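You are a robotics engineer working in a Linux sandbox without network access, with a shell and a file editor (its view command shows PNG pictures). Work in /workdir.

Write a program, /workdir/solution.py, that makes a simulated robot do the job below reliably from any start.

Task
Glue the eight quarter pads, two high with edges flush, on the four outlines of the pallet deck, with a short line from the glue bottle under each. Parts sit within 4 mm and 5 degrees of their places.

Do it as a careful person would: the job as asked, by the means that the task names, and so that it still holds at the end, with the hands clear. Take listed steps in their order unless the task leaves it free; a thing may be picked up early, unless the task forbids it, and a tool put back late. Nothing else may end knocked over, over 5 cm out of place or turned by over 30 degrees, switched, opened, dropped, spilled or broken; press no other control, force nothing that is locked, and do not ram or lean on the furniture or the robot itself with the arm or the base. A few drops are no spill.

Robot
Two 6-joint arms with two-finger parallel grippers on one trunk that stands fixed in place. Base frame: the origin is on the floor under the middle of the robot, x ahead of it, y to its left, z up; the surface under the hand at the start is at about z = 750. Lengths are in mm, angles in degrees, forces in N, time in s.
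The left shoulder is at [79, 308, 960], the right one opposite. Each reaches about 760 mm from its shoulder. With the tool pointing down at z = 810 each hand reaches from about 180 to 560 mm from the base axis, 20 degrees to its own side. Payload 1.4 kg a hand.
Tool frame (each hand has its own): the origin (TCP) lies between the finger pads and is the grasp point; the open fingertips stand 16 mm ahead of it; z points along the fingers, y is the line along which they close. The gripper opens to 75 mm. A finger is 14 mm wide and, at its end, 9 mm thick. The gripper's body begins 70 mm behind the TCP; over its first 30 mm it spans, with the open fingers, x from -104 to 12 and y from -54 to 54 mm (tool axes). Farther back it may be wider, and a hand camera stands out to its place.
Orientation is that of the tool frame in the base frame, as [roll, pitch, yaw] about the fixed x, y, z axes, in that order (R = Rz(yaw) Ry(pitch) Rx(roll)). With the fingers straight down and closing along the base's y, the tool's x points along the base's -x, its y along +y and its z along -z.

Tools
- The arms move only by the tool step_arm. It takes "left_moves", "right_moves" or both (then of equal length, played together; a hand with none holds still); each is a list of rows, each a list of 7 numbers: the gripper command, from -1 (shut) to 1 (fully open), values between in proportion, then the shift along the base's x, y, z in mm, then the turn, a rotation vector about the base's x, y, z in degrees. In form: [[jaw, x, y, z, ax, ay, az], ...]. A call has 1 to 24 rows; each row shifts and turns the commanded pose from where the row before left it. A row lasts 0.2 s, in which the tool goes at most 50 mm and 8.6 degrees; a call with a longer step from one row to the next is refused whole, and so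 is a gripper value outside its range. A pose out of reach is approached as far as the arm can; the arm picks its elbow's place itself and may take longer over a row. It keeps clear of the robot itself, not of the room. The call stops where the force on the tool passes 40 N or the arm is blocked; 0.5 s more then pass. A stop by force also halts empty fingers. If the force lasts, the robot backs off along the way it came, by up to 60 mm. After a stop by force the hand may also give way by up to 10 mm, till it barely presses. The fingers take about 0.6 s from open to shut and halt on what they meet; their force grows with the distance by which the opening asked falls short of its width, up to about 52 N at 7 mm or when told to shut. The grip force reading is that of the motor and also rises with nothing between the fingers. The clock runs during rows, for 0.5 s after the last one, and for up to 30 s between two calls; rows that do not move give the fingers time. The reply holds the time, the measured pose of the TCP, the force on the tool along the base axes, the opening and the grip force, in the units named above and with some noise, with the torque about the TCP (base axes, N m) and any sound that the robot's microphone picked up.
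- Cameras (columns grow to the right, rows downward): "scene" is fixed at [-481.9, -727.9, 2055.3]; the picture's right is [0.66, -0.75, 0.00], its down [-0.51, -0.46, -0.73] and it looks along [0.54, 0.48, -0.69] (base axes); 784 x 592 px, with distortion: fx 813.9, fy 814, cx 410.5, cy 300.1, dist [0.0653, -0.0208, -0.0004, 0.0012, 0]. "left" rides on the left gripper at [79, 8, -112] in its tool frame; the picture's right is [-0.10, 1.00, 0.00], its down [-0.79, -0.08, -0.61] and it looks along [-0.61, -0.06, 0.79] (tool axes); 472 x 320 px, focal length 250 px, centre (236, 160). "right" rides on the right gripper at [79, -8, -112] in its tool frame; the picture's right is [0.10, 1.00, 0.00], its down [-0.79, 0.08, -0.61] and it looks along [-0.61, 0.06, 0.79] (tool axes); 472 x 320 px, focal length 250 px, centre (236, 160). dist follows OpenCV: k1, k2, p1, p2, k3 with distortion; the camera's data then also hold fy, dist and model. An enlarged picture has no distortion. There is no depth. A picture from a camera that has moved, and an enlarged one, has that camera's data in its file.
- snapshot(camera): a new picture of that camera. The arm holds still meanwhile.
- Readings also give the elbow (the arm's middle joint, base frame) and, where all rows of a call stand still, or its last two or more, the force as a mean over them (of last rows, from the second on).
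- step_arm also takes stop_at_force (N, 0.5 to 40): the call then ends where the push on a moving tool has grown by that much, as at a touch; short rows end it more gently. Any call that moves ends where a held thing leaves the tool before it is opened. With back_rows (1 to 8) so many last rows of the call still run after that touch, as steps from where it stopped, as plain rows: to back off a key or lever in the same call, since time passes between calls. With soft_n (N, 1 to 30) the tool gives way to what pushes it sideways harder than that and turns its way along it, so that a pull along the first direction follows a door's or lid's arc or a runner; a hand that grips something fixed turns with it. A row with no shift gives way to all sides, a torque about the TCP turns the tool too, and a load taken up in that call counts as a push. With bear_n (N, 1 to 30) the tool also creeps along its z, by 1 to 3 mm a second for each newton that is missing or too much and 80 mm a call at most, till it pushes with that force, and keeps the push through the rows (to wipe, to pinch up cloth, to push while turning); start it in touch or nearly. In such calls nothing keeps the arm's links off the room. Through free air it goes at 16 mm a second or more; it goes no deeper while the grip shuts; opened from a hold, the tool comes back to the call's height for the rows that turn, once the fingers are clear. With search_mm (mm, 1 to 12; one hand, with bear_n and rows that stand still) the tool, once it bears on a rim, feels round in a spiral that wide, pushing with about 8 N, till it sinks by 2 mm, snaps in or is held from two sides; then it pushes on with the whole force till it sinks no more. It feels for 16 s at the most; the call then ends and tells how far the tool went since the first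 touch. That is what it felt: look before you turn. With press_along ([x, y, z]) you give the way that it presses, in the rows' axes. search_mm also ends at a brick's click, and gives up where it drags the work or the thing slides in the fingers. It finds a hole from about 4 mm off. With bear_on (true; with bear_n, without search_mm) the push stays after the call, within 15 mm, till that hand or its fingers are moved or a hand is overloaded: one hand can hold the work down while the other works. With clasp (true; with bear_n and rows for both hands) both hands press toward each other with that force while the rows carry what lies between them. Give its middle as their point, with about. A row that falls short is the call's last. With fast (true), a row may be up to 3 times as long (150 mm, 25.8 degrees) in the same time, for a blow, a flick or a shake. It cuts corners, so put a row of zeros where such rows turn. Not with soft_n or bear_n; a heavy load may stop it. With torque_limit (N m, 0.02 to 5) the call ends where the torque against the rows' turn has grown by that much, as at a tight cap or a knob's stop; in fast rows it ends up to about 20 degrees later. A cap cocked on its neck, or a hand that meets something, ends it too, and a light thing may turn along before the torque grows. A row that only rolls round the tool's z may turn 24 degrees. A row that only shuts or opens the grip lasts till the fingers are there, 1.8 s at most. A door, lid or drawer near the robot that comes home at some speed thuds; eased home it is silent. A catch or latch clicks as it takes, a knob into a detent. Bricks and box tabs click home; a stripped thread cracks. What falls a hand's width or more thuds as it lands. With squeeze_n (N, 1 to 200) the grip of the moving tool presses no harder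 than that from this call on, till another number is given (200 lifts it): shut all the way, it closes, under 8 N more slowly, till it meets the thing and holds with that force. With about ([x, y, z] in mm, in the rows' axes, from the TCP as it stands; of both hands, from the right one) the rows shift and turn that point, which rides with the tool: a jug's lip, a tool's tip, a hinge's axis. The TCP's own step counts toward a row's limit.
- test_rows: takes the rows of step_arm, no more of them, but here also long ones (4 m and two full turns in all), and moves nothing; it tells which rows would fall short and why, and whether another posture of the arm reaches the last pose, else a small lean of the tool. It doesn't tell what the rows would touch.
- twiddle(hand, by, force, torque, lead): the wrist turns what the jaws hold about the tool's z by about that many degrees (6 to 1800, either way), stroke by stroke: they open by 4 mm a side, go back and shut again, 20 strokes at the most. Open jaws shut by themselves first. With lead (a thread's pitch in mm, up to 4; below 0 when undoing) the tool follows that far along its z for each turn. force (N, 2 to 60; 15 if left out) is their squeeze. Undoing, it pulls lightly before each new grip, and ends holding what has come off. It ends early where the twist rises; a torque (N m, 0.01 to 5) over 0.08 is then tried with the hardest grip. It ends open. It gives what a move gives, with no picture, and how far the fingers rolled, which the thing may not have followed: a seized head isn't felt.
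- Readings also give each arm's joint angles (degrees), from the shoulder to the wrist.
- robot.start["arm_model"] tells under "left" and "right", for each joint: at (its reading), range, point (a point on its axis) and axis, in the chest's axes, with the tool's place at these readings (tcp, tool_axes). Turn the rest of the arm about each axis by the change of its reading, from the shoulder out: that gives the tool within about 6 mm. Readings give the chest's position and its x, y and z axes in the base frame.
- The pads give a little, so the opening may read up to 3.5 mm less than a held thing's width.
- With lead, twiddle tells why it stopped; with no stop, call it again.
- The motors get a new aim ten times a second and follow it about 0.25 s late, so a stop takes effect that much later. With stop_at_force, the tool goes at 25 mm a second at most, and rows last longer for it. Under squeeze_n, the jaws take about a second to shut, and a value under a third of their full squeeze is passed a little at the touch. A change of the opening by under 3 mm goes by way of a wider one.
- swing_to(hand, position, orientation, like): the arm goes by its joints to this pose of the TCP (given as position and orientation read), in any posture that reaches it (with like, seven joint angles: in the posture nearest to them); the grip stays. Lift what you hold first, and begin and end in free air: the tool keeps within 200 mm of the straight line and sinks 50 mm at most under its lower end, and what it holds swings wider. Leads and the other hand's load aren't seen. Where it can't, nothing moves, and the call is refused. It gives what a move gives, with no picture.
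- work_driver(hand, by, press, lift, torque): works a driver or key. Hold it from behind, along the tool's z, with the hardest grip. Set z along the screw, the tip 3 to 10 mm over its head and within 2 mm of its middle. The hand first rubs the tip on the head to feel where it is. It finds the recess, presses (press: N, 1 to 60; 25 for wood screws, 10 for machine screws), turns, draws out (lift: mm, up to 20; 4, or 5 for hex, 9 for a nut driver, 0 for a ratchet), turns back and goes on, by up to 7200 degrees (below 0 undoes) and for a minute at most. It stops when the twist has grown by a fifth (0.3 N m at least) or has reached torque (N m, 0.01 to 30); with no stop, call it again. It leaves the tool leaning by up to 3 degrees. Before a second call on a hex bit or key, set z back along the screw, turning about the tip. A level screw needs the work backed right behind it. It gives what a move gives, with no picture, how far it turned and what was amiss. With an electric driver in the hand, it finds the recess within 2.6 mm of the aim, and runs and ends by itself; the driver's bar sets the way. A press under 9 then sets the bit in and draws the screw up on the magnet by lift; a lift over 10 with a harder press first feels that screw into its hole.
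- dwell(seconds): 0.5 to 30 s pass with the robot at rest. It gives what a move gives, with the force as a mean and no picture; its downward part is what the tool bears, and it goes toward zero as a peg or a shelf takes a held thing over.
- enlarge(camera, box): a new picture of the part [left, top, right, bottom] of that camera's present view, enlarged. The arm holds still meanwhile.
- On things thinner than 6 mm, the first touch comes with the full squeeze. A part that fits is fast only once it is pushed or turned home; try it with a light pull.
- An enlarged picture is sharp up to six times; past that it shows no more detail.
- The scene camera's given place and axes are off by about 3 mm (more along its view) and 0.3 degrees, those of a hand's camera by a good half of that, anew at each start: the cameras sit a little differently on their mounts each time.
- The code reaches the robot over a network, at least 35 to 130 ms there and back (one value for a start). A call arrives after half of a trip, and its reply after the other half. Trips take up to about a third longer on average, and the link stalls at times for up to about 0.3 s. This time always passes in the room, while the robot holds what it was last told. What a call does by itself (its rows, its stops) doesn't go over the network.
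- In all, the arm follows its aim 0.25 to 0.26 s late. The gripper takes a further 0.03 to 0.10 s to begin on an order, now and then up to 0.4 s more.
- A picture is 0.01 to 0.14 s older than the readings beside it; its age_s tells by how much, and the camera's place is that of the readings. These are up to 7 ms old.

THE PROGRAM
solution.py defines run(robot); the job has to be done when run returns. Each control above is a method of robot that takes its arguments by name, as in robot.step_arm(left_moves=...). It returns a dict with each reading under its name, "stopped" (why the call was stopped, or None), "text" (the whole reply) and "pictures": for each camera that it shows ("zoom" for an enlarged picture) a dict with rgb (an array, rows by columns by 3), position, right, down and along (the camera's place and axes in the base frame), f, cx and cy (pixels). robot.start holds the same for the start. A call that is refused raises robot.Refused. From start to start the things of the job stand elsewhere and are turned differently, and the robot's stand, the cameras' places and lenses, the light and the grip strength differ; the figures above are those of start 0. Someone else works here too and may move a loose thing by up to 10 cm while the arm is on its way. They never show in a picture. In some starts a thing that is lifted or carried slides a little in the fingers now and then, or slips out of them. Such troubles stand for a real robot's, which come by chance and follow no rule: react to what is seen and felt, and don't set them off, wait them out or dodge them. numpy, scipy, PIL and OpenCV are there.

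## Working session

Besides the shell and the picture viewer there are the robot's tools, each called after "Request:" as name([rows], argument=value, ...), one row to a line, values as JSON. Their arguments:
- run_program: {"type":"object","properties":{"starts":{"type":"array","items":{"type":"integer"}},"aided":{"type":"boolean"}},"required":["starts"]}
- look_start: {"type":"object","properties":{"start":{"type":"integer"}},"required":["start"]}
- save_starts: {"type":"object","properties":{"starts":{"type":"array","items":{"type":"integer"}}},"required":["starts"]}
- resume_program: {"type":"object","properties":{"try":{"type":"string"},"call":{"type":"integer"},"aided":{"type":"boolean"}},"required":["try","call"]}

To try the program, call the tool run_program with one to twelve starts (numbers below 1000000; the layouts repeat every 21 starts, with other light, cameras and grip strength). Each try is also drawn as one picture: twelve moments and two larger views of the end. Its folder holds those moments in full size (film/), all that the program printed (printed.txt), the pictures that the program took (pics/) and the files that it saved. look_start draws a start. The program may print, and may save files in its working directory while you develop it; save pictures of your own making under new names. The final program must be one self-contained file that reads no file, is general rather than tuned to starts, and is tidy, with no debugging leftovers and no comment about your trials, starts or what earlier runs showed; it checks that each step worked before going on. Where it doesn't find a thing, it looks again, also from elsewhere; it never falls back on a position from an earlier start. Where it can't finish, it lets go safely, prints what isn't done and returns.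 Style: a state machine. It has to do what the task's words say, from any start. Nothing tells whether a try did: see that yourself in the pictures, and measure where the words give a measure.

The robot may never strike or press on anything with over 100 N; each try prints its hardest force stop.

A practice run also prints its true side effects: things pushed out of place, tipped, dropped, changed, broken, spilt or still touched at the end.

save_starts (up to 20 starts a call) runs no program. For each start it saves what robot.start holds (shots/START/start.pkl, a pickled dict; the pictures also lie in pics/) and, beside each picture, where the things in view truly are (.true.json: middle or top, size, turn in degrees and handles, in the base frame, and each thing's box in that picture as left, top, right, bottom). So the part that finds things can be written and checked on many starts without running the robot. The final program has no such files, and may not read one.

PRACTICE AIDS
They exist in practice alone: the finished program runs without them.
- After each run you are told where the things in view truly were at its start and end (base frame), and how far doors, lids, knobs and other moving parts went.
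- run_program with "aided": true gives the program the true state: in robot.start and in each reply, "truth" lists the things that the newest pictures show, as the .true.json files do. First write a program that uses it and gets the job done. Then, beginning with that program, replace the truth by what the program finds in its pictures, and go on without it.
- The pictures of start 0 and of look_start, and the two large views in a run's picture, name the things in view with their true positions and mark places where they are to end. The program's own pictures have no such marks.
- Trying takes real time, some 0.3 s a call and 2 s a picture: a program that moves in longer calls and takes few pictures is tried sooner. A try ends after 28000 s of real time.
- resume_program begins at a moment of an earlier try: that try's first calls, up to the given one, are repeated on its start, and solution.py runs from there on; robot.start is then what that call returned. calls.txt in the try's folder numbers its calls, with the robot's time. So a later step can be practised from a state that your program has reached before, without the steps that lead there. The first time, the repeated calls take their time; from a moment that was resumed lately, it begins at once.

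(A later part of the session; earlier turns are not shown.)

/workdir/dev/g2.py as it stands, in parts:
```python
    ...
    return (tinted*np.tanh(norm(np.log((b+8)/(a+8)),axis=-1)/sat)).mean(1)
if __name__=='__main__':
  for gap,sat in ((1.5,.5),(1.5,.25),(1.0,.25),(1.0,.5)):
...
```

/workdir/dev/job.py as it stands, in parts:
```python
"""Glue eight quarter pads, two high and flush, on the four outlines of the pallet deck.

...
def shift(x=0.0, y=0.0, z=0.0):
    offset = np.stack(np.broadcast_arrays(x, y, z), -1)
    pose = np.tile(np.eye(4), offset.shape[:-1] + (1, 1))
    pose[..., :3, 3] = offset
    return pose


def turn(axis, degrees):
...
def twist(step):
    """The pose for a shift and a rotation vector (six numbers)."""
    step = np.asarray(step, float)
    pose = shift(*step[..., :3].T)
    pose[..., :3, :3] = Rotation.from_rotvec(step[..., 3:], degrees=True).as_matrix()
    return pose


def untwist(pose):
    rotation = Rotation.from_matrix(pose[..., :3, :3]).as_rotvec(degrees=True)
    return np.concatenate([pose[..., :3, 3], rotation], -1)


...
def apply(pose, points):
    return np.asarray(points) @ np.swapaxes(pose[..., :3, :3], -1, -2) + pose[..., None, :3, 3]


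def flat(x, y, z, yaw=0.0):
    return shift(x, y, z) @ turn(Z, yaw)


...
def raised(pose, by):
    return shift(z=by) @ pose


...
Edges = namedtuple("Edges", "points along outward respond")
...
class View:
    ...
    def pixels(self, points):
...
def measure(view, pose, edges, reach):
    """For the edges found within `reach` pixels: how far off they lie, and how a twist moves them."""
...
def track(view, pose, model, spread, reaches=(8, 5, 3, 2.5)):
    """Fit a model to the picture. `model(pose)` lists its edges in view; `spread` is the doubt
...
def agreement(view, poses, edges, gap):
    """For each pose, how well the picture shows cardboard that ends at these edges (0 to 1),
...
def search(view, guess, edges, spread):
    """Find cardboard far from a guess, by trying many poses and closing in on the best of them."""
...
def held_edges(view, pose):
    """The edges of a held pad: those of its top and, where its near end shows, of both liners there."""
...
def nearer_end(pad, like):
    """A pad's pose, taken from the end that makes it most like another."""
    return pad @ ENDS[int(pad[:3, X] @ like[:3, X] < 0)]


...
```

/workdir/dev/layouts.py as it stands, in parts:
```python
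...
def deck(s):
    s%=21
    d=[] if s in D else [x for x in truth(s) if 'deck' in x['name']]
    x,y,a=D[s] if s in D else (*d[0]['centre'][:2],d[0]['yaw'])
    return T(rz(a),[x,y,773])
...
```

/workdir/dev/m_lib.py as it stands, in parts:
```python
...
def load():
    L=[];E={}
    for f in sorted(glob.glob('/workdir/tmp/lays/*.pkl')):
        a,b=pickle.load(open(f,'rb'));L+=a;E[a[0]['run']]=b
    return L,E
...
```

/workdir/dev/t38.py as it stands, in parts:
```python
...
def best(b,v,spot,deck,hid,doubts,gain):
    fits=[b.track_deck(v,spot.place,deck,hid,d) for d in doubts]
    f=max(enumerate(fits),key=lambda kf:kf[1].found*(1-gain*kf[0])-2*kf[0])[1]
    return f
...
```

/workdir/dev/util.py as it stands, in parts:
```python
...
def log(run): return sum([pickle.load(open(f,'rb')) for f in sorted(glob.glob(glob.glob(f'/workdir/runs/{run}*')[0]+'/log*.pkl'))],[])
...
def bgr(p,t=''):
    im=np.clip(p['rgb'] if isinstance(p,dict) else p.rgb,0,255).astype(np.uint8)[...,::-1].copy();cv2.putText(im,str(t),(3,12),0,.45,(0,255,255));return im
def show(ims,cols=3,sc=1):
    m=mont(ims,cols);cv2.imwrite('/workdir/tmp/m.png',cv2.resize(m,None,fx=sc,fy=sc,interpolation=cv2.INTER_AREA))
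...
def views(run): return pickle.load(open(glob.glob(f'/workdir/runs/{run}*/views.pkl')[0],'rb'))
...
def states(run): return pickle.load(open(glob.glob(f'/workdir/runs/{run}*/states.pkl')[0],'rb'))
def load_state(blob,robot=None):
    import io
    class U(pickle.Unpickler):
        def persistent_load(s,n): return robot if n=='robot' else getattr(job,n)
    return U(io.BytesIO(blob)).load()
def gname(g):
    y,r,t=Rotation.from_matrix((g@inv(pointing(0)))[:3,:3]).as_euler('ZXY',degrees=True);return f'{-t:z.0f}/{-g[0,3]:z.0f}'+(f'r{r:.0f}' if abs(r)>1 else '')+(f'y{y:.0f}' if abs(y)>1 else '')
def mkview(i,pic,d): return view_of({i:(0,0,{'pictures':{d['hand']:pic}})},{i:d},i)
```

View /workdir/tmp/m.png

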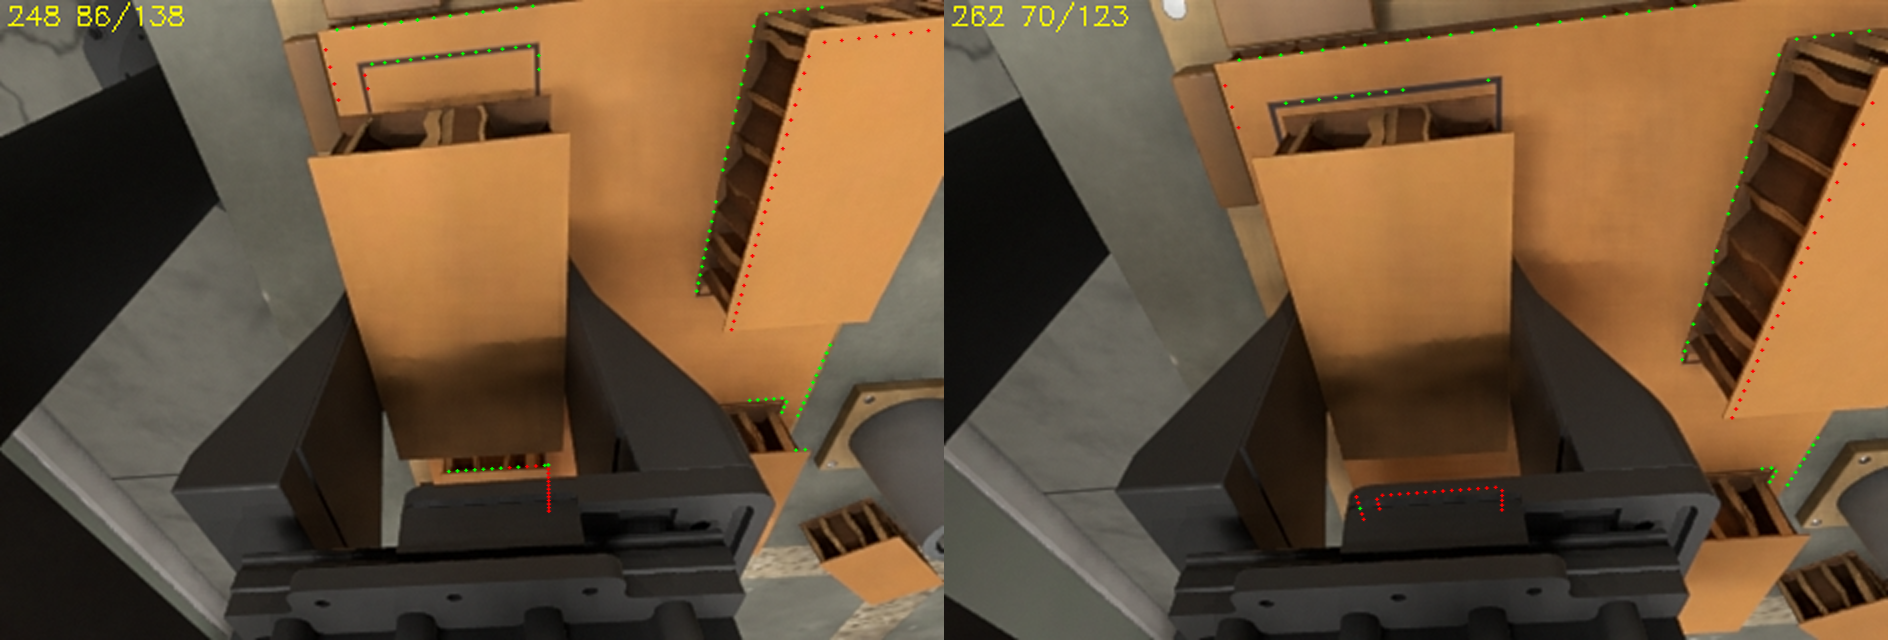

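```bash
cd /workdir/dev; cat > t43.py <<'E'
"estimated against true landing errors"
from util import *
def tpose(t): return flat(*t['centre'],t['yaw'])
def true_err(c,i,spot,J):
    tt=c['truth'][i];deck=next((t for t in tt if 'deck' in t['name']),c['deck'][1]);D=tpose(deck)
    if D[:2,0]@J.bench.deck[:2,0]<0: D=D@turn(Z,180.)
    goal=D@raised(spot.place,8+15+30*len(spot.pads))
    P=min((t for t in tt if t['name']=='quarter pad'),key=lambda t:norm(np.array(t['centre'])-goal[:3,3]))
    return untwist(inv(goal)@nearer_end(tpose(P),goal))[[0,1,2,5]],P['tilt']
if __name__=='__main__':
  R=[]
  for c in pickle.load(open('../tmp/'+sys.argv[1],'rb')):
    J=load_state(c['job']);E=load_state(c['end']);spot=J.task.spot;b=J.bench
    est=untwist(inv(spot.place)@nearer_end(E.landing.goal@twist(E.landing.error),spot.place))[[0,1,2,5]];est[2]=E.landing.error[2]
    t1,ti=true_err(c,c['views'][-1][0],spot,J);t2,_=true_err(c,c['after'][0][0],spot,J)
    R.append((c['run'][4:],c['call'],J.arm.hand[0],b.spots.index(spot),len(spot.pads),gname(J.task.grip),int(np.sign(E.landing.goal[0,0])),est,t1,t2,ti))
  for r in R:
    if norm(r[9][:2])>2.2 or norm((r[9]-r[7])[:2])>2.0: print(*r[:7],r[7].round(1),r[8].round(1),r[9].round(1),r[10])
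  for lo,hi in ((-30,5),(5,22),(25,30),(30,40)):
    r=[x for x in R if lo<float(x[5].split('/')[0])<hi]
    d=np.array([(x[8]-x[7])*[x[6],x[6],1,1] for x in r]);m=np.array([(x[9]-x[8])*[x[6],x[6],1,1] for x in r]);f=np.array([x[9] for x in r])
    print(lo,hi,len(r),'true-est',d.mean(0),d.std(0),'moved',m.mean(0),m.std(0),'final rms',np.sqrt((f[:,:2]**2).sum(1).mean()).round(2))
E
python t43.py landings41.pkl
```

```text
start42 456 l 1 1 35/0 1 [ 0.1 -0.2 -0.1  0. ] [-2.   0.5  1.  -0. ] [-2.   0.5  1.  -0. ] 1
start49 426 l 2 1 0/0 1 [-0.5  0.7  0.4  0.5] [-0.8 -2.3 -4.   0. ] [-1.6 -1.7 -4.   0. ] 3
start50 117 l 0 0 28/24 1 [ 0.2 -0.5  1.6  0.1] [-3.  -1.5  6.  -1. ] [-3.  -2.5  0.  -1. ] 3
start50 246 l 2 0 0/0 1 [ 0.4 -1.9  5.5 -0.3] [ 1.  -0.5  1.   0. ] [1.  0.5 0.  0. ] 2
start50 363 l 0 1 35/24 1 [ 0.1 -0.2  0.5  0. ] [-2.  -1.5  4.  -1. ] [-2.  -1.5  0.  -1. ] 4
start50 423 l 2 1 10/0 1 [ 0.6 -1.7  1.1 -0.1] [ 1.  -2.5  0.  -0. ] [ 2.  -2.5  0.  -0. ] 1
start60 195 l 2 0 0/0 1 [-0.9 -1.2 -1.3 -0. ] [-2.  -1.5  0.  -0. ] [-2.  -1.5  0.  -0. ] 0
start66 119 l 0 0 35/24 1 [-0.8 -1.2  2.3  0.1] [-2.  -1.5  1.   0. ] [-2.  -1.5  1.   0. ] 1
start72 431 l 2 1 10/-20 1 [-0.6 -0.6 -0.1 -0.2] [-0.5 -3.3 -4.   0. ] [-1.1 -4.  -4.   0. ] 4
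-30 5 52 true-est [-0.11 -0.02  0.38  0.05] [0.52 0.69 1.64 0.19] moved [ 0.02  0.11 -0.23  0.  ] [0.39 0.53 0.61 0.  ] final rms 1.2
5 22 20 true-est [-0.04 -0.13  0.6   0.03] [0.45 0.89 1.4  0.18] moved [-0.1   0.11 -0.25  0.  ] [0.56 0.52 0.7  0.  ] final rms 1.6
25 30 7 true-est [-0.61 -0.2   0.83 -0.21] [1.14 0.59 1.47 0.39] moved [ 0.14  0.   -1.    0.  ] [0.35 0.76 2.2  0.  ] final rms 1.8
30 40 17 true-est [-0.39  0.03  0.23 -0.01] [0.93 0.66 1.03 0.3 ] moved [-0.02 -0.1  -0.29  0.  ] [0.3  0.44 0.96 0.  ] final rms 1.48
```

```bash
cd /workdir/dev; cat > t44.py <<'E'
from util import *
from t43 import *
C=[c for c in pickle.load(open('../tmp/'+sys.argv[1],'rb')) if sys.argv[2] in c['run'] and c['call']<=int(sys.argv[3])]
c=C[-1];J=load_state(c['job']);E=load_state(c['end']);b=J.bench;spot=J.task.spot;ims=[]
for i in c['truth']:
    if c['truth'][i]:
        d=[t for t in c['truth'][i] if 'deck' in t['name']]
        tool=[x[2]['tool'] for x in [c['gauge']]+c['views']+c['after'] if x and x[0]==i][0]
        P=min((t for t in c['truth'][i] if t['name']=='quarter pad'),key=lambda t:norm(np.array(t['centre'])-tool[:3,3]))
        print(i,P['centre'],P['yaw'],P['tilt'],P['foot_top_z'],'| est',untwist(tool@E.arm.in_hand)[:3].round(1),'| deck',d and (d[0]['centre'],d[0]['tilt']))
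print(untwist(b.deck),c['deck'])
for x in [c['gauge'],c['views'][0],c['views'][-1],c['after'][0]]:
    v=mkview(*x);im=cv2.resize(bgr(v,x[0]),None,fx=2,fy=2,interpolation=cv2.INTER_CUBIC)
    def d(P,col):
        for u in v.pixels(P).reshape(-1,2): cv2.circle(im,(int((u[0]*2+.5)*16),int((u[1]*2+.5)*16)),14,col,-1,cv2.LINE_AA,4)
    if x is not c['after'][0]: d(apply(v.tool@E.arm.in_hand,held_edges(v,v.tool@E.arm.in_hand).points),(0,255,0))
    ims.append(im[:560,50:894])
show(ims,2)
E
python t44.py landings41.pkl start50 117; grep -n -A3 "#117\|#11[0-6]" ../runs/041_start50/trace.txt | cut -c1-150 | head -12
```

```text
117 [624.0, 280.0, 819.0] -137.0 0 [804.0, 835.0] | est [640.8 275.7 819.8] | deck ([465.0, 19.0, 765.0], 0)
119 [526.0, 114.0, 835.0] 89.0 3 [817.0, 852.0] | est [533.8 103.9 833.5] | deck ([465.0, 19.0, 765.0], 0)
121 [529.0, 110.0, 803.0] 89.0 3 [785.0, 822.0] | est [537.   99.4 802. ] | deck ([465.0, 19.0, 765.0], 0)
125 [527.0, 110.0, 797.0] 89.0 4 [778.0, 815.0] | est [534.6  99.  794.9] | deck ([465.0, 19.0, 765.0], 0)
135 [525.0, 110.0, 794.0] 89.0 3 [776.0, 812.0] | est [532.9  99.5 793. ] | deck ([465.0, 19.0, 765.0], 0)
141 [524.0, 110.0, 788.0] 89.0 0 [773.0, 803.0] | est [529.9 100.8 839.7] | deck ([465.0, 19.0, 765.0], 0)
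143 [524.0, 110.0, 788.0] 89.0 0 [773.0, 803.0] | est [513.9 169.4 890.2] | deck ([465.0, 19.0, 765.0], 0)
[468.31  15.64 773.    -0.    -0.   -90.59] (135, {'name': 'pallet deck', 'centre': [465.0, 19.0, 765.0], 'size': [300.0, 200.0, 15.0], 'yaw': -90.0, 'tilt': 0, 'foot_top_z': [758.0, 773.0]})
25: 237.3 #116 == gauge_pad left
26: 237.3 #117   hand [-1.21 -0.95  5.61 -0.87  3.24  0.13] 52.3 (50, 92)
27: 237.3 #117 == bring_pad left
28- 243.2 #119   sight [ 3.3  1.9  3.5 -0.1 -0.1 -0.1] 205 207 err [-4.09  1.07 42.05  0.71  0.13  0.3 ]
29- 245.2 #121   sight [ 3.6  2.5  3.4 -0.1 -0.1 -0.1] 146 147 err [-0.06  3.82 10.58  1.15 -0.    0.24]
30- 246.5 #122 == lower_pad left
```

View /workdir/tmp/m.png

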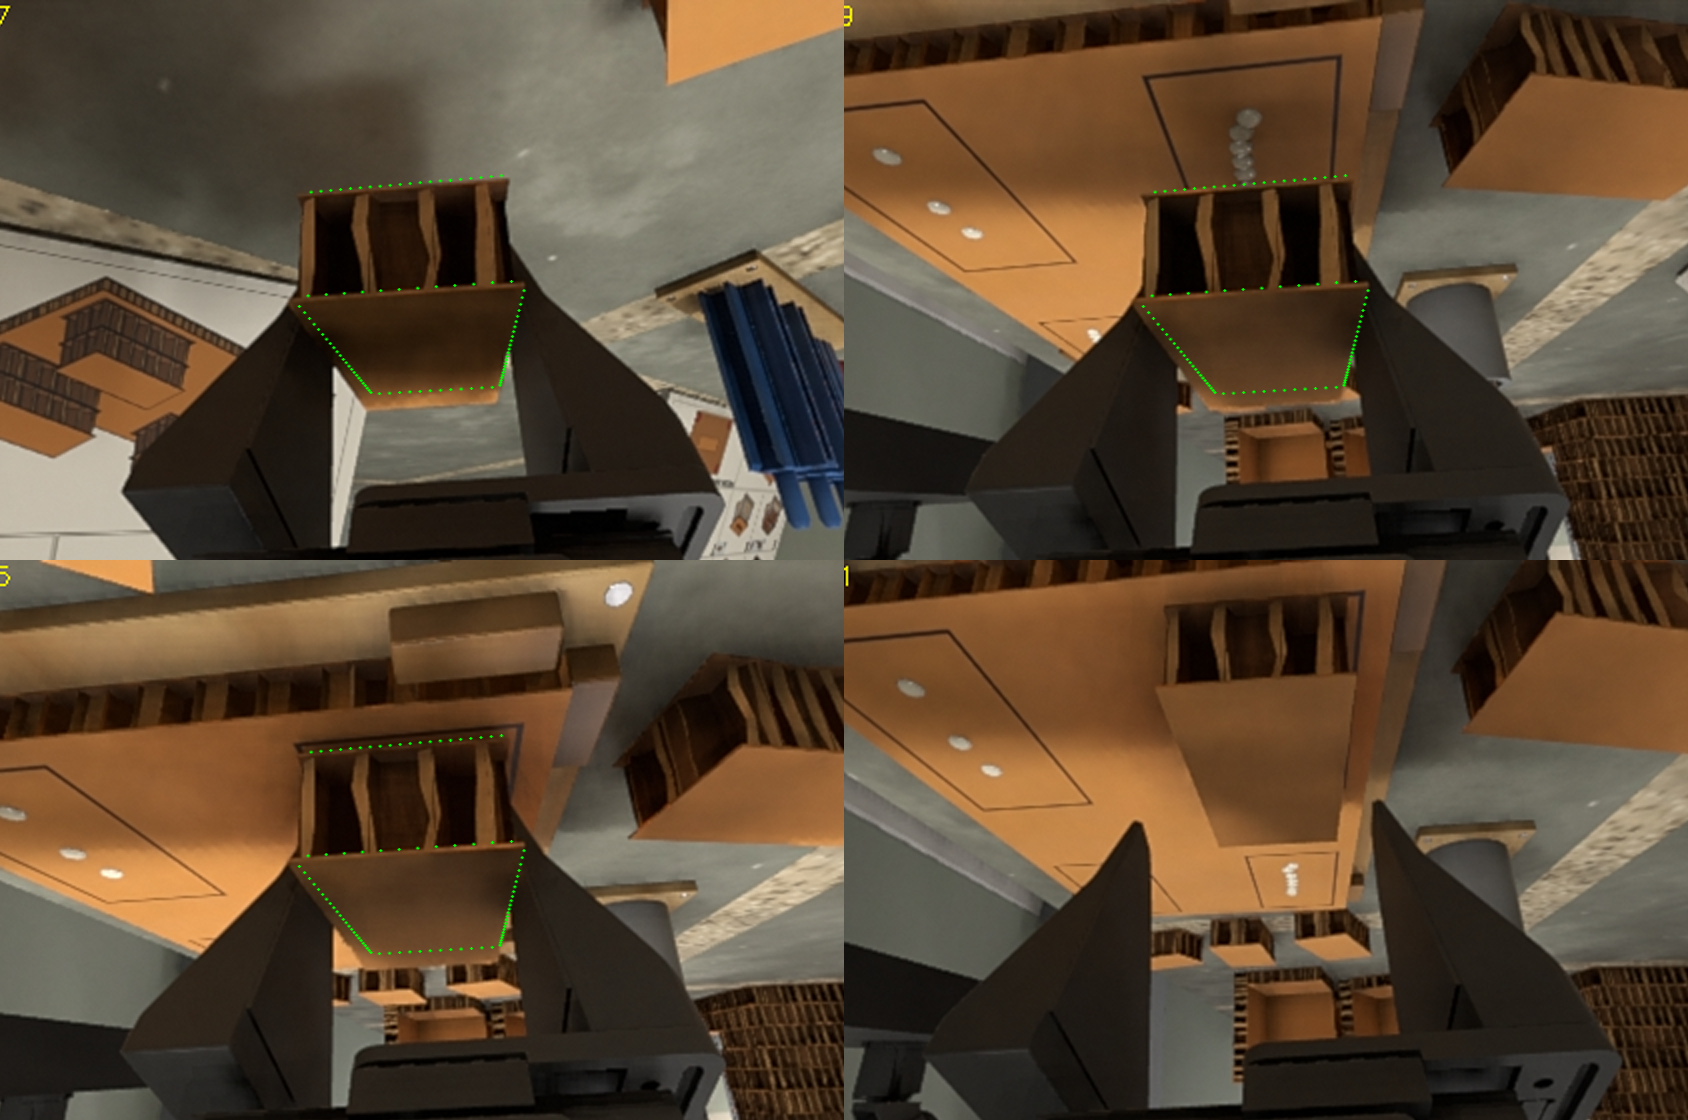

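```bash
cd /workdir/dev; cat > t45.py <<'E'
"collect gauge views"
from util import *
import os
out=[]
for d in sorted(sum([glob.glob(f'../runs/{a}*') for a in ('031','036','037','041')],[])):
    run=os.path.basename(d);L=log(run);S=states(run);VS=views(run);keys=sorted(S)
    for n,a in enumerate(keys):
        if S[a][0]=='gauge_pad':
            i=min(k for k in VS if k>a);J=load_state(S[a][1])
            later=[k for k in VS if k>i and VS[k]['holding']=='pad'][:1] if S[keys[n+1]][0]=='bring_pad' else []
            out.append(dict(run=run,call=i,view=(i,L[i][2]['pictures'][VS[i]['hand']],VS[i]),grip=J.task.grip,truth=L[i][2].get('truth'),
                 later=[(k,L[k][2]['pictures'][VS[k]['hand']],VS[k]) for k in later]))
pickle.dump(out,open('../tmp/gauges.pkl','wb'));print(len(out))
E
python t45.py; grep -h "  hand" ../runs/03[167]*/trace.txt ../runs/041*/trace.txt | awk '$(NF-2)>48' | python -c "
import sys,re,numpy as np
R=[]
for l in sys.stdin:
    m=re.search(r'\((\d+), (\d+)\)',l);R.append((int(m[1])/int(m[2]),l.strip()))
R.sort();print(len(R),np.percentile([r[0] for r in R],[1,5,10,25,50,75]).round(2))
for r in R[:30]: print(round(r[0],2),r[1])
"
```

```text
283
283 [0.48 0.57 0.63 0.75 0.86 0.93]
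0.21 623.5 #338   hand None 52.2 (19, 92)
0.3 295.4 #143   hand None 52.1 (28, 92)
0.47 384.7 #206   hand [-1.72 -0.21 -3.62  0.38 -0.12  0.2 ] 52.0 (43, 92)
0.48 343.6 #176   hand [ 0.45 -0.99  0.52  0.61  0.13  0.2 ] 52.3 (44, 92)
0.5 155.5 #81   hand [-0.51  0.31 -1.18  0.05 -0.15 -0.21] 52.1 (46, 92)
0.5 391.6 #206   hand [ 0.01  0.86 -1.67  0.16  0.59  0.24] 52.0 (46, 92)
0.51 398.3 #217   hand [-1.05  0.78 -2.41 -0.36 -0.02  0.03] 52.4 (47, 92)
0.52 321.3 #161   hand [ 3.6   0.08  0.21 -0.05  1.18  0.35] 52.3 (48, 92)
0.52 410.0 #213   hand [-1.82 -1.03 -1.31 -0.41  0.   -0.02] 52.3 (48, 92)
0.52 414.3 #218   hand [ 0.9  -0.56 -1.23 -0.19 -0.42  0.06] 52.1 (48, 92)
0.52 499.6 #279   hand [-0.14 -0.81 -0.65 -0.07  0.32  0.22] 52.2 (48, 92)
0.54 237.3 #117   hand [-1.21 -0.95  5.61 -0.87  3.24  0.13] 52.3 (50, 92)
0.55 321.5 #177   hand [-0.46 -0.77 -1.64  0.05  0.08 -0.04] 52.4 (51, 92)
0.55 385.0 #206   hand [-0.84  0.05 -0.32 -0.24  0.05  0.1 ] 52.4 (51, 92)
0.57 292.5 #142   hand [-2.35  0.27 -1.31  0.19  0.18 -0.11] 52.3 (52, 92)
0.58 320.1 #169   hand [ 0.27 -0.04 -1.15  0.16 -0.14  0.27] 52.6 (53, 92)
0.59 308.4 #151   hand [-1.53 -0.5  -0.45 -0.12 -0.02 -0.03] 51.8 (54, 92)
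0.59 411.5 #207   hand [-2.07 -0.53 -2.73  0.3   0.11 -0.16] 52.3 (54, 92)
0.59 649.4 #375   hand [-0.64 -0.72 -0.39  0.25  0.57 -0.35] 52.0 (54, 92)
0.59 669.3 #363   hand [-1.48 -0.86  4.58 -0.22  1.93 -0.17] 52.4 (54, 92)
0.6 370.6 #198   hand [-1.74  0.14 -2.93  0.04  0.24  0.02] 52.3 (55, 92)
0.61 235.1 #108   hand [ 0.13 -0.3  -0.31 -0.24  0.33  0.07] 51.8 (56, 92)
0.61 406.0 #225   hand [-0.32 -0.12 -2.41 -0.48  0.24 -0.01] 52.0 (56, 92)
0.61 820.5 #473   hand [-0.59  0.31  0.38  0.03  1.15  0.15] 52.2 (56, 92)
0.62 289.2 #143   hand [-1.89 -0.   -2.58  0.11  0.95  0.17] 52.2 (57, 92)
0.62 305.4 #161   hand [-1.61 -0.11 -2.58  0.25  0.76  0.18] 52.1 (57, 92)
0.62 362.2 #188   hand [-0.85 -0.16 -0.15  0.08  0.3   0.01] 52.3 (57, 92)
0.63 574.9 #335   hand [ 0.6   0.39 -1.59  0.06 -0.4   0.36] 52.3 (34, 54)
0.63 362.2 #187   hand [-2.6   2.19  0.37 -0.15 -0.27 -0.03] 52.2 (58, 92)
0.64 366.4 #208   hand [ 0.24 -0.01  3.16  0.26 -0.46  0.29] 52.3 (59, 92)
```

```bash
cd /workdir/dev; cat > t46.py <<'E'
from util import *
G=pickle.load(open('../tmp/gauges.pkl','rb'))
def overlay(v,pose,t):
    im=cv2.resize(np.clip((v.rgb/255)**0.7*255,0,255).astype(np.uint8)[...,::-1],None,fx=3,fy=3,interpolation=cv2.INTER_CUBIC)
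    e=held_edges(v,pose)
    for k in range(len(e.points)):
        o,_=measure(v,pose,Edges(e.points[k:k+1],e.along[k:k+1],e.outward[k:k+1],e.respond),2)
        u=v.pixels(apply(pose,e.points[k:k+1]))[0]*3+1
        cv2.circle(im,(int(u[0]*16),int(u[1]*16)),18,(0,255,0) if len(o) and abs(o[0])<1 else (0,0,255),-1,cv2.LINE_AA,4)
    u=v.pixels(apply(pose,[(-30,0,10)]))[0]*3;x,y=int(np.clip(u[0]-230,0,940)),int(np.clip(u[1]-230,0,500))
    im=im[y:y+440,x:x+460].copy();cv2.putText(im,t,(3,14),0,.5,(0,255,255));return im
if __name__=='__main__':
  ims=[]
  for g in G:
    if g['call'] in (338,143,206,176,81,217,161,117,363,213,218,279) and len(held_edges(mkview(*g['view']),g['view'][2]['tool']@g['view'][2]['in_hand']).points)>85:
        v=mkview(*g['view']);guess=v.tool@v.d['in_hand']
        pose,score=search(v,guess,held_edges(v,guess),(3.0,1.0,6.0,0.4,6.0,0.5));f=track(v,pose,lambda p:[held_edges(v,p)],(1.5,0.5,1.5,0.3,1.0,0.3),(3,2.5,2))
        if f.found<55: ims.append(overlay(v,f.pose,f"{g['run']} {g['call']} {gname(g['grip'])} {f.found} {score:.2f}"))
  show(ims[:12],4)
E
python t46.py
```

```text
(no output)
```

View /workdir/tmp/m.png

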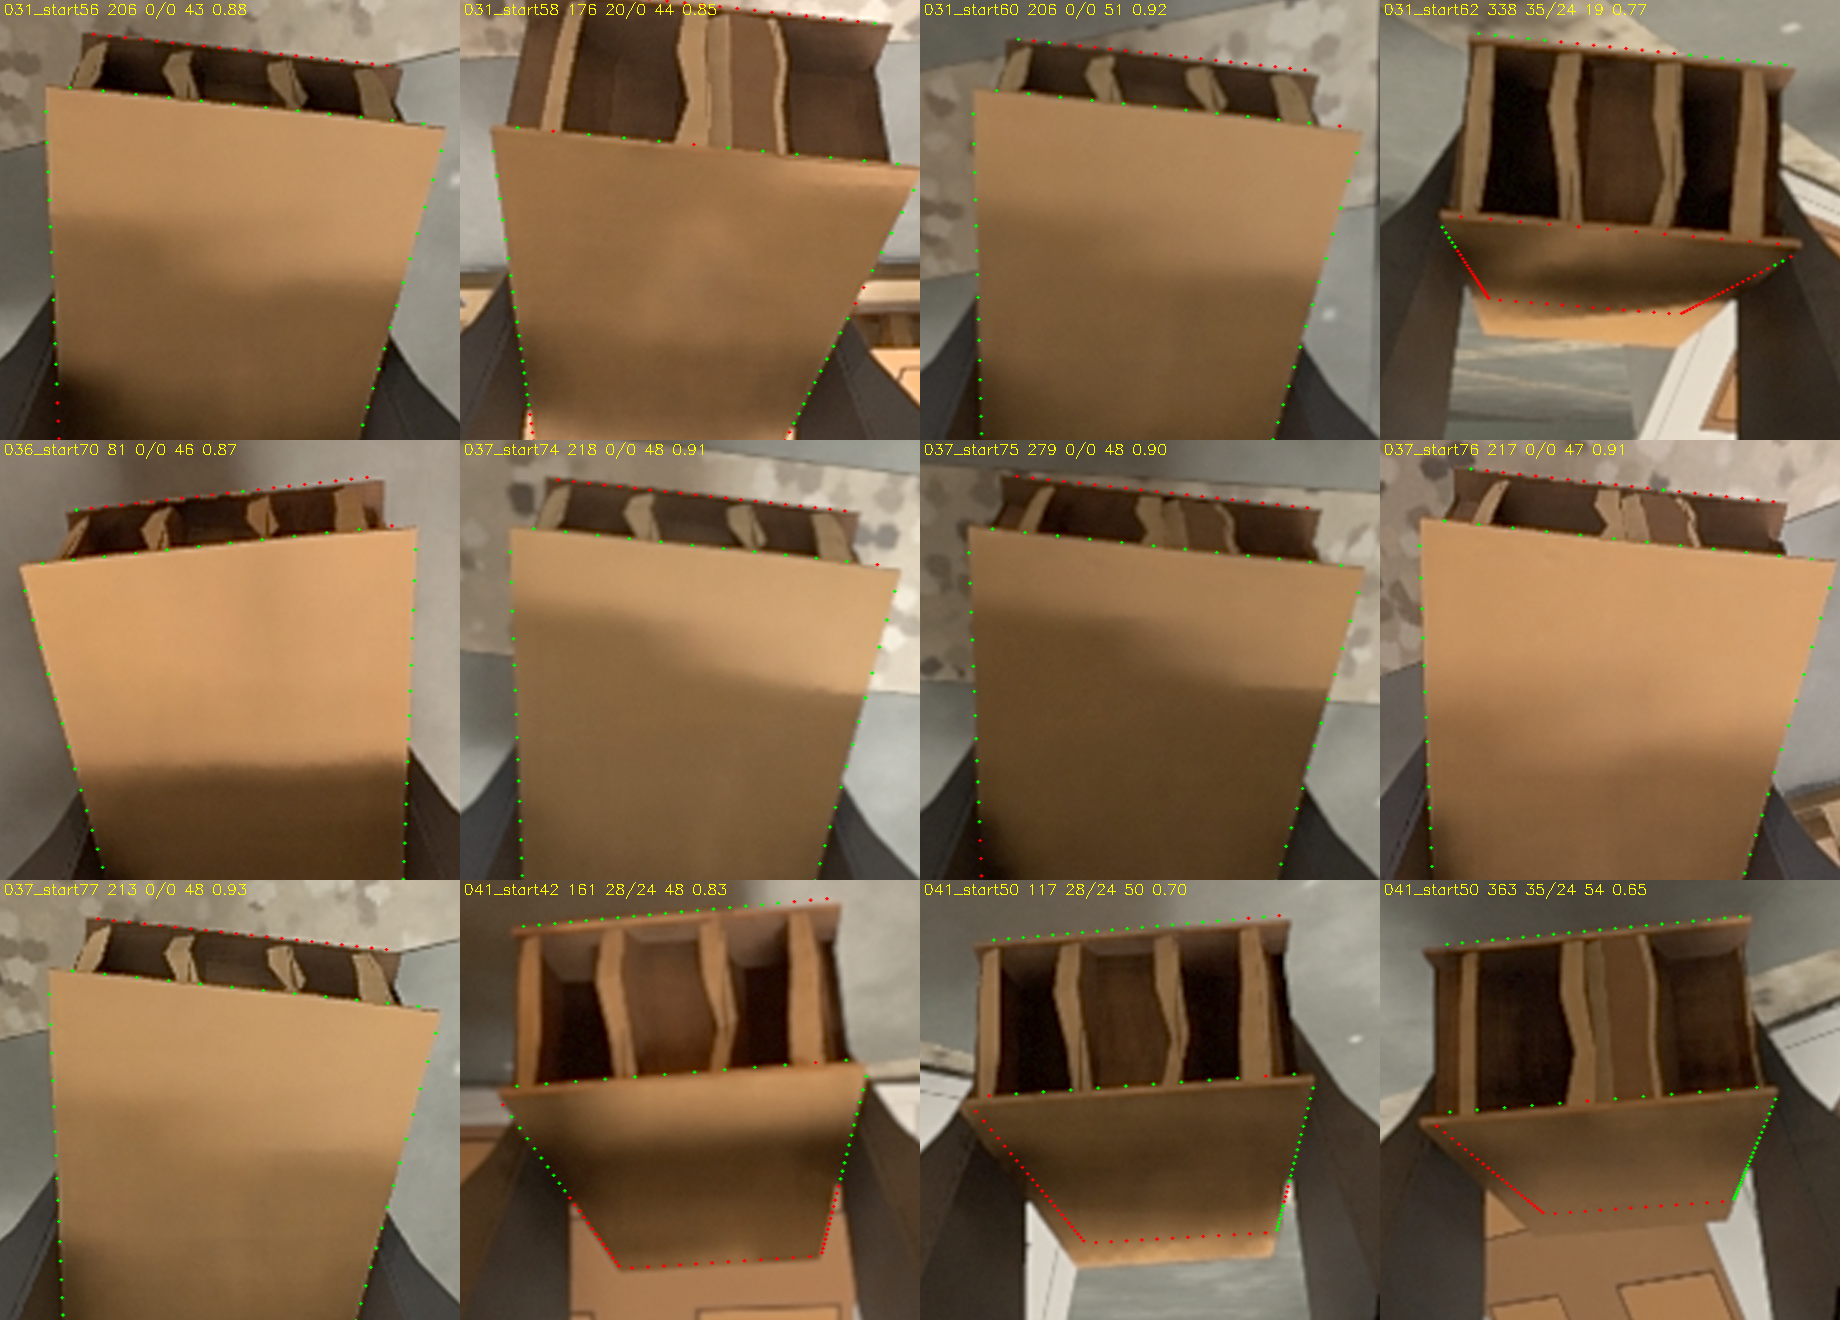

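```bash
cd /workdir/dev; cat > t47.py <<'E'
from util import *
from t46 import G,overlay
def search2(view,guess,edges,spread,stages,n,keep,pen,seed=0):
    random,spread=np.random.default_rng(seed),np.asarray(spread,float);best=np.zeros((1,6))
    for scatter,gap in stages:
        states=best[random.integers(len(best),size=n)]+scatter*spread*random.normal(size=(n,6));states[:len(best)]=best
        scores=agreement(view,guess@twist(states),edges,gap)
        order=np.argsort(pen*((states/(spread+1e-6))**2).sum(1)-scores)[:keep];best=states[order]
    return guess@twist(best[0]),scores[order[0]]
ST=((1.0,6.0),(0.35,4.5),(0.2,3.0),(0.12,2.0),(0.07,1.5),(0.04,1.5))
ims=[]
for g in G:
    if (g['run'],g['call']) in (('031_start62',338),('041_start50',117),('041_start50',363),('041_start63',143)):
        v=mkview(*g['view']);guess=v.tool@v.d['in_hand'];e=held_edges(v,guess)
        for spread,n,seed in (((3.0,1.0,6.0,0.4,6.0,0.5),1500,1),((3.0,1.0,6.0,0.4,6.0,0.5),8000,1),((4,2,6,1.5,6,1.5),8000,1)):
            p,s=search2(v,guess,e,spread,ST,n,40,0.004,seed)
            f=track(v,p,lambda p:[held_edges(v,p)],(1.5,0.5,1.5,0.3,1.0,0.3),(3,2.5,2))
            print(g['run'],g['call'],round(s,2),f.found,untwist(inv(guess)@f.pose),untwist(inv(v.tool)@f.pose@g['grip']))
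        ims.append(overlay(v,f.pose,f"{g['run']} {g['call']} {gname(g['grip'])} {f.found} {s:.2f}"))
show(ims,4)
E
python t47.py
```

```text
031_start62 338 0.76 19 [ 0.48 -0.87 -3.98 -0.11  5.92  0.11] [-1.8   0.37 -1.95 -0.15  5.89  0.25]
031_start62 338 0.77 17 [ 0.67 -1.11 -4.08 -0.27  5.87  0.01] [-1.88  0.19 -1.74  0.04  5.84  0.23]
031_start62 338 0.79 29 [ 2.62 -2.43 -3.65 -0.53  3.55 -0.82] [-2.91 -0.76 -0.39  0.74  3.52  0.77]
041_start50 117 0.71 43 [ 5.07 -3.26 -5.68  0.17  4.09  0.85] [-1.09 -0.74  6.27 -0.68  4.38 -0.28]
041_start50 117 0.76 84 [ 2.36 -4.86 -0.01  0.13 -0.27  0.06] [-0.07 -2.01  1.35 -0.25  0.01  0.4 ]
041_start50 117 0.84 79 [ 2.6  -5.08 -0.03 -0.29 -0.39 -0.36] [-0.24 -2.02  1.52  0.32 -0.1   0.57]
041_start50 363 0.64 56 [ 3.28 -2.99 -4.   -0.37  2.47  0.06] [-1.37 -0.84  4.37  0.2   1.99 -0.38]
041_start50 363 0.73 62 [ 0.86 -4.34 -1.12 -0.18  0.53 -0.11] [-0.37 -2.15  1.16  0.14  0.05 -0.13]
041_start50 363 0.8 65 [ 0.73 -4.6  -0.69 -0.65  0.08 -0.7 ] [-0.36 -2.11  0.86  0.86 -0.4   0.09]
041_start63 143 0.56 43 [ 4.24  2.58 -6.14  0.29  4.37  0.11] [-4.62  1.97  3.94  0.02  4.3  -0.32]
041_start63 143 0.51 52 [ 0.49  0.9  -1.05  0.04  1.43 -0.01] [-2.81  0.38 -1.41  0.29  1.36 -0.34]
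041_start63 143 0.59 47 [ 5.12  3.74 -7.83  1.31  5.62  1.73] [-5.    2.32  5.5  -1.64  5.56 -1.27]
```

View /workdir/tmp/m.png

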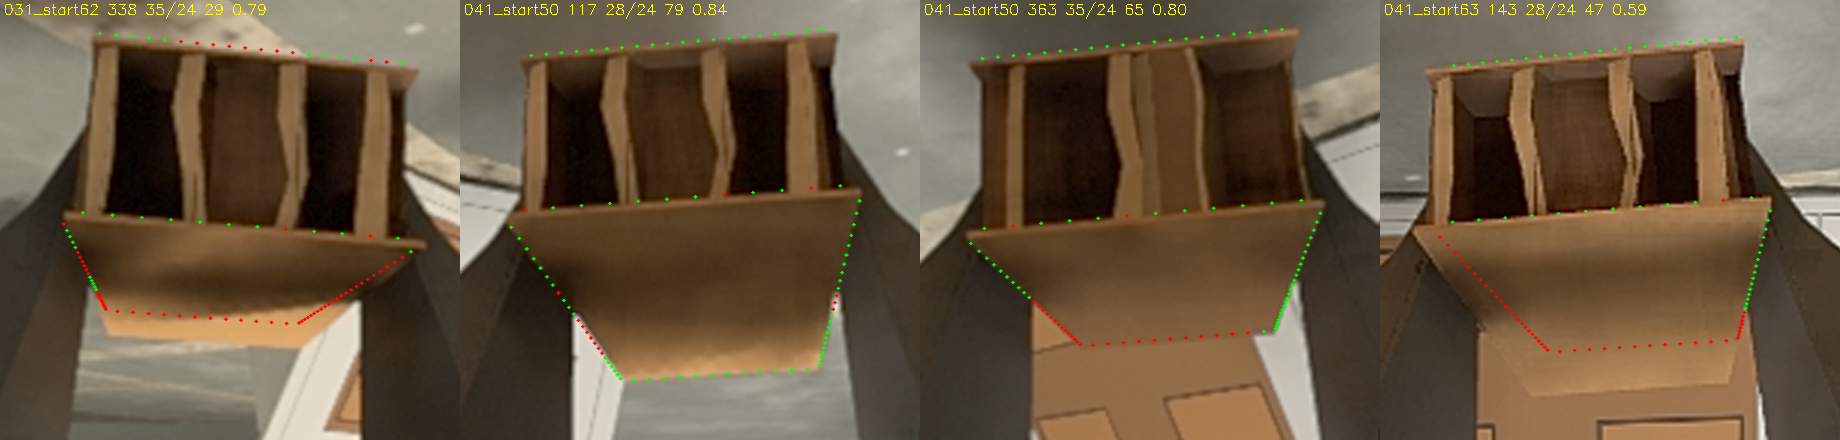

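```bash
cd /workdir/dev; cat > t48.py <<'E'
from util import *
from t46 import G,overlay
from multiprocessing import Pool
def centred(h):
    "square between the fingers"
    y=np.array([0,np.sign(h[Y,Y]),0]);axis=np.cross(h[:3,Y],y)
    h=twist([0,0,0,*np.degrees(axis)])@h
    return shift(y=-h[Y,3])@h
def one(g):
    v=mkview(*g['view']);old=v.tool@v.d['in_hand'];guess=v.tool@centred(v.d['in_hand']);out=[]
    for gs,spread in ((old,(3.0,1.0,6.0,0.4,6.0,0.5)),(guess,(2.5,1.5,2.5,0.4,0.7,0.5)),(guess,(3,1.5,6,0.4,6,0.5))):
        p,s=search(v,gs,held_edges(v,gs),spread);f=track(v,p,lambda p:[held_edges(v,p)],(1.5,0.5,1.5,0.3,1.0,0.3),(3,2.5,2))
        out.append((f.pose,s,f.found,f.shown,untwist(inv(guess)@f.pose)))
    return out
if __name__=='__main__':
    R=Pool(2).map(one,G);pickle.dump(R,open('../tmp/r48.pkl','wb'))
    for g,r in zip(G,R):
        if max(np.abs(r[0][4]-r[1][4]).max(),np.abs(r[2][4]-r[1][4]).max())>0.9: print(g['run'],g['call'],gname(g['grip']),*[f'| {x[1]:.2f} {x[2]}/{x[3]} {x[4].round(1)}' for x in r])
    D=np.array([r[1][4] for r in R]);print(D.mean(0),D.std(0))
E
export OMP_NUM_THREADS=1 OPENBLAS_NUM_THREADS=1; time python t48.py
```

```text
031_start62 338 35/24 | 0.77 19/92 [ 1.7 -0.1 -4.5  0.3  5.6 -0.4] | 0.80 74/92 [ 2.2 -0.2 -0.2  0.3 -0.3 -0.5] | 0.78 18/92 [-0.4 -0.8 -2.8 -0.1  5.3 -0.2]
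036_start72 414 -20/12 | 0.88 57/58 [-0.2 -0.5 -0.2 -0.3  1.9 -0.4] | 0.86 56/58 [ 0.1 -0.4 -0.1 -0.2  0.7 -0.4] | 0.88 57/58 [-0.2 -0.4 -0.2 -0.1  1.6 -0.4]
041_start42 322 -20/12 | 0.77 47/58 [-0.2  0.1  0.2 -0.1  4.6  0. ] | 0.75 46/57 [ 0.7 -0.1  1.  -0.2  1.3  0. ] | 0.77 47/58 [-0.1  0.1  0.1  0.2  4.1  0.1]
041_start50 117 28/24 | 0.70 50/92 [ 5.  -0.7 -4.6  0.8  3.   0.3] | 0.83 77/92 [ 2.8 -2.2 -0.1 -0.1 -0.4 -0.4] | 0.84 80/92 [ 2.7 -2.2 -0.1  0.3 -0.4 -0.5]
041_start50 363 35/24 | 0.65 54/92 [ 3.5 -0.7 -4.1  0.1  2.4  0.3] | 0.78 64/92 [ 0.9 -2.3 -0.9 -0.1  0.2 -0.2] | 0.79 65/92 [ 0.6 -2.5 -0.6 -0.1  0.  -0.6]
041_start61 138 35/12 | 0.74 88/92 [0.5 0.7 0.1 0.1 0.4 0.2] | 0.83 88/92 [ 0.6  0.8  0.2 -0.   0.   0. ] | 0.75 56/92 [ 0.9  0.  -1.3 -0.1  1.7 -0.6]
041_start63 143 28/24 | 0.52 28/92 [-1.5  1.4 -4.8 -0.5  8.9  0.4] | 0.67 53/92 [0.3 0.4 0.  0.1 0.2 0.2] | 0.56 44/92 [ 3.7  2.  -5.4 -0.   3.9  0.5]
[ 0.17 -0.04 -0.18  0.04  0.12 -0.08] [0.65 0.59 1.09 0.11 0.48 0.2 ]
real	3m10.491s
user	6m3.824s
sys	0m1.346s
```

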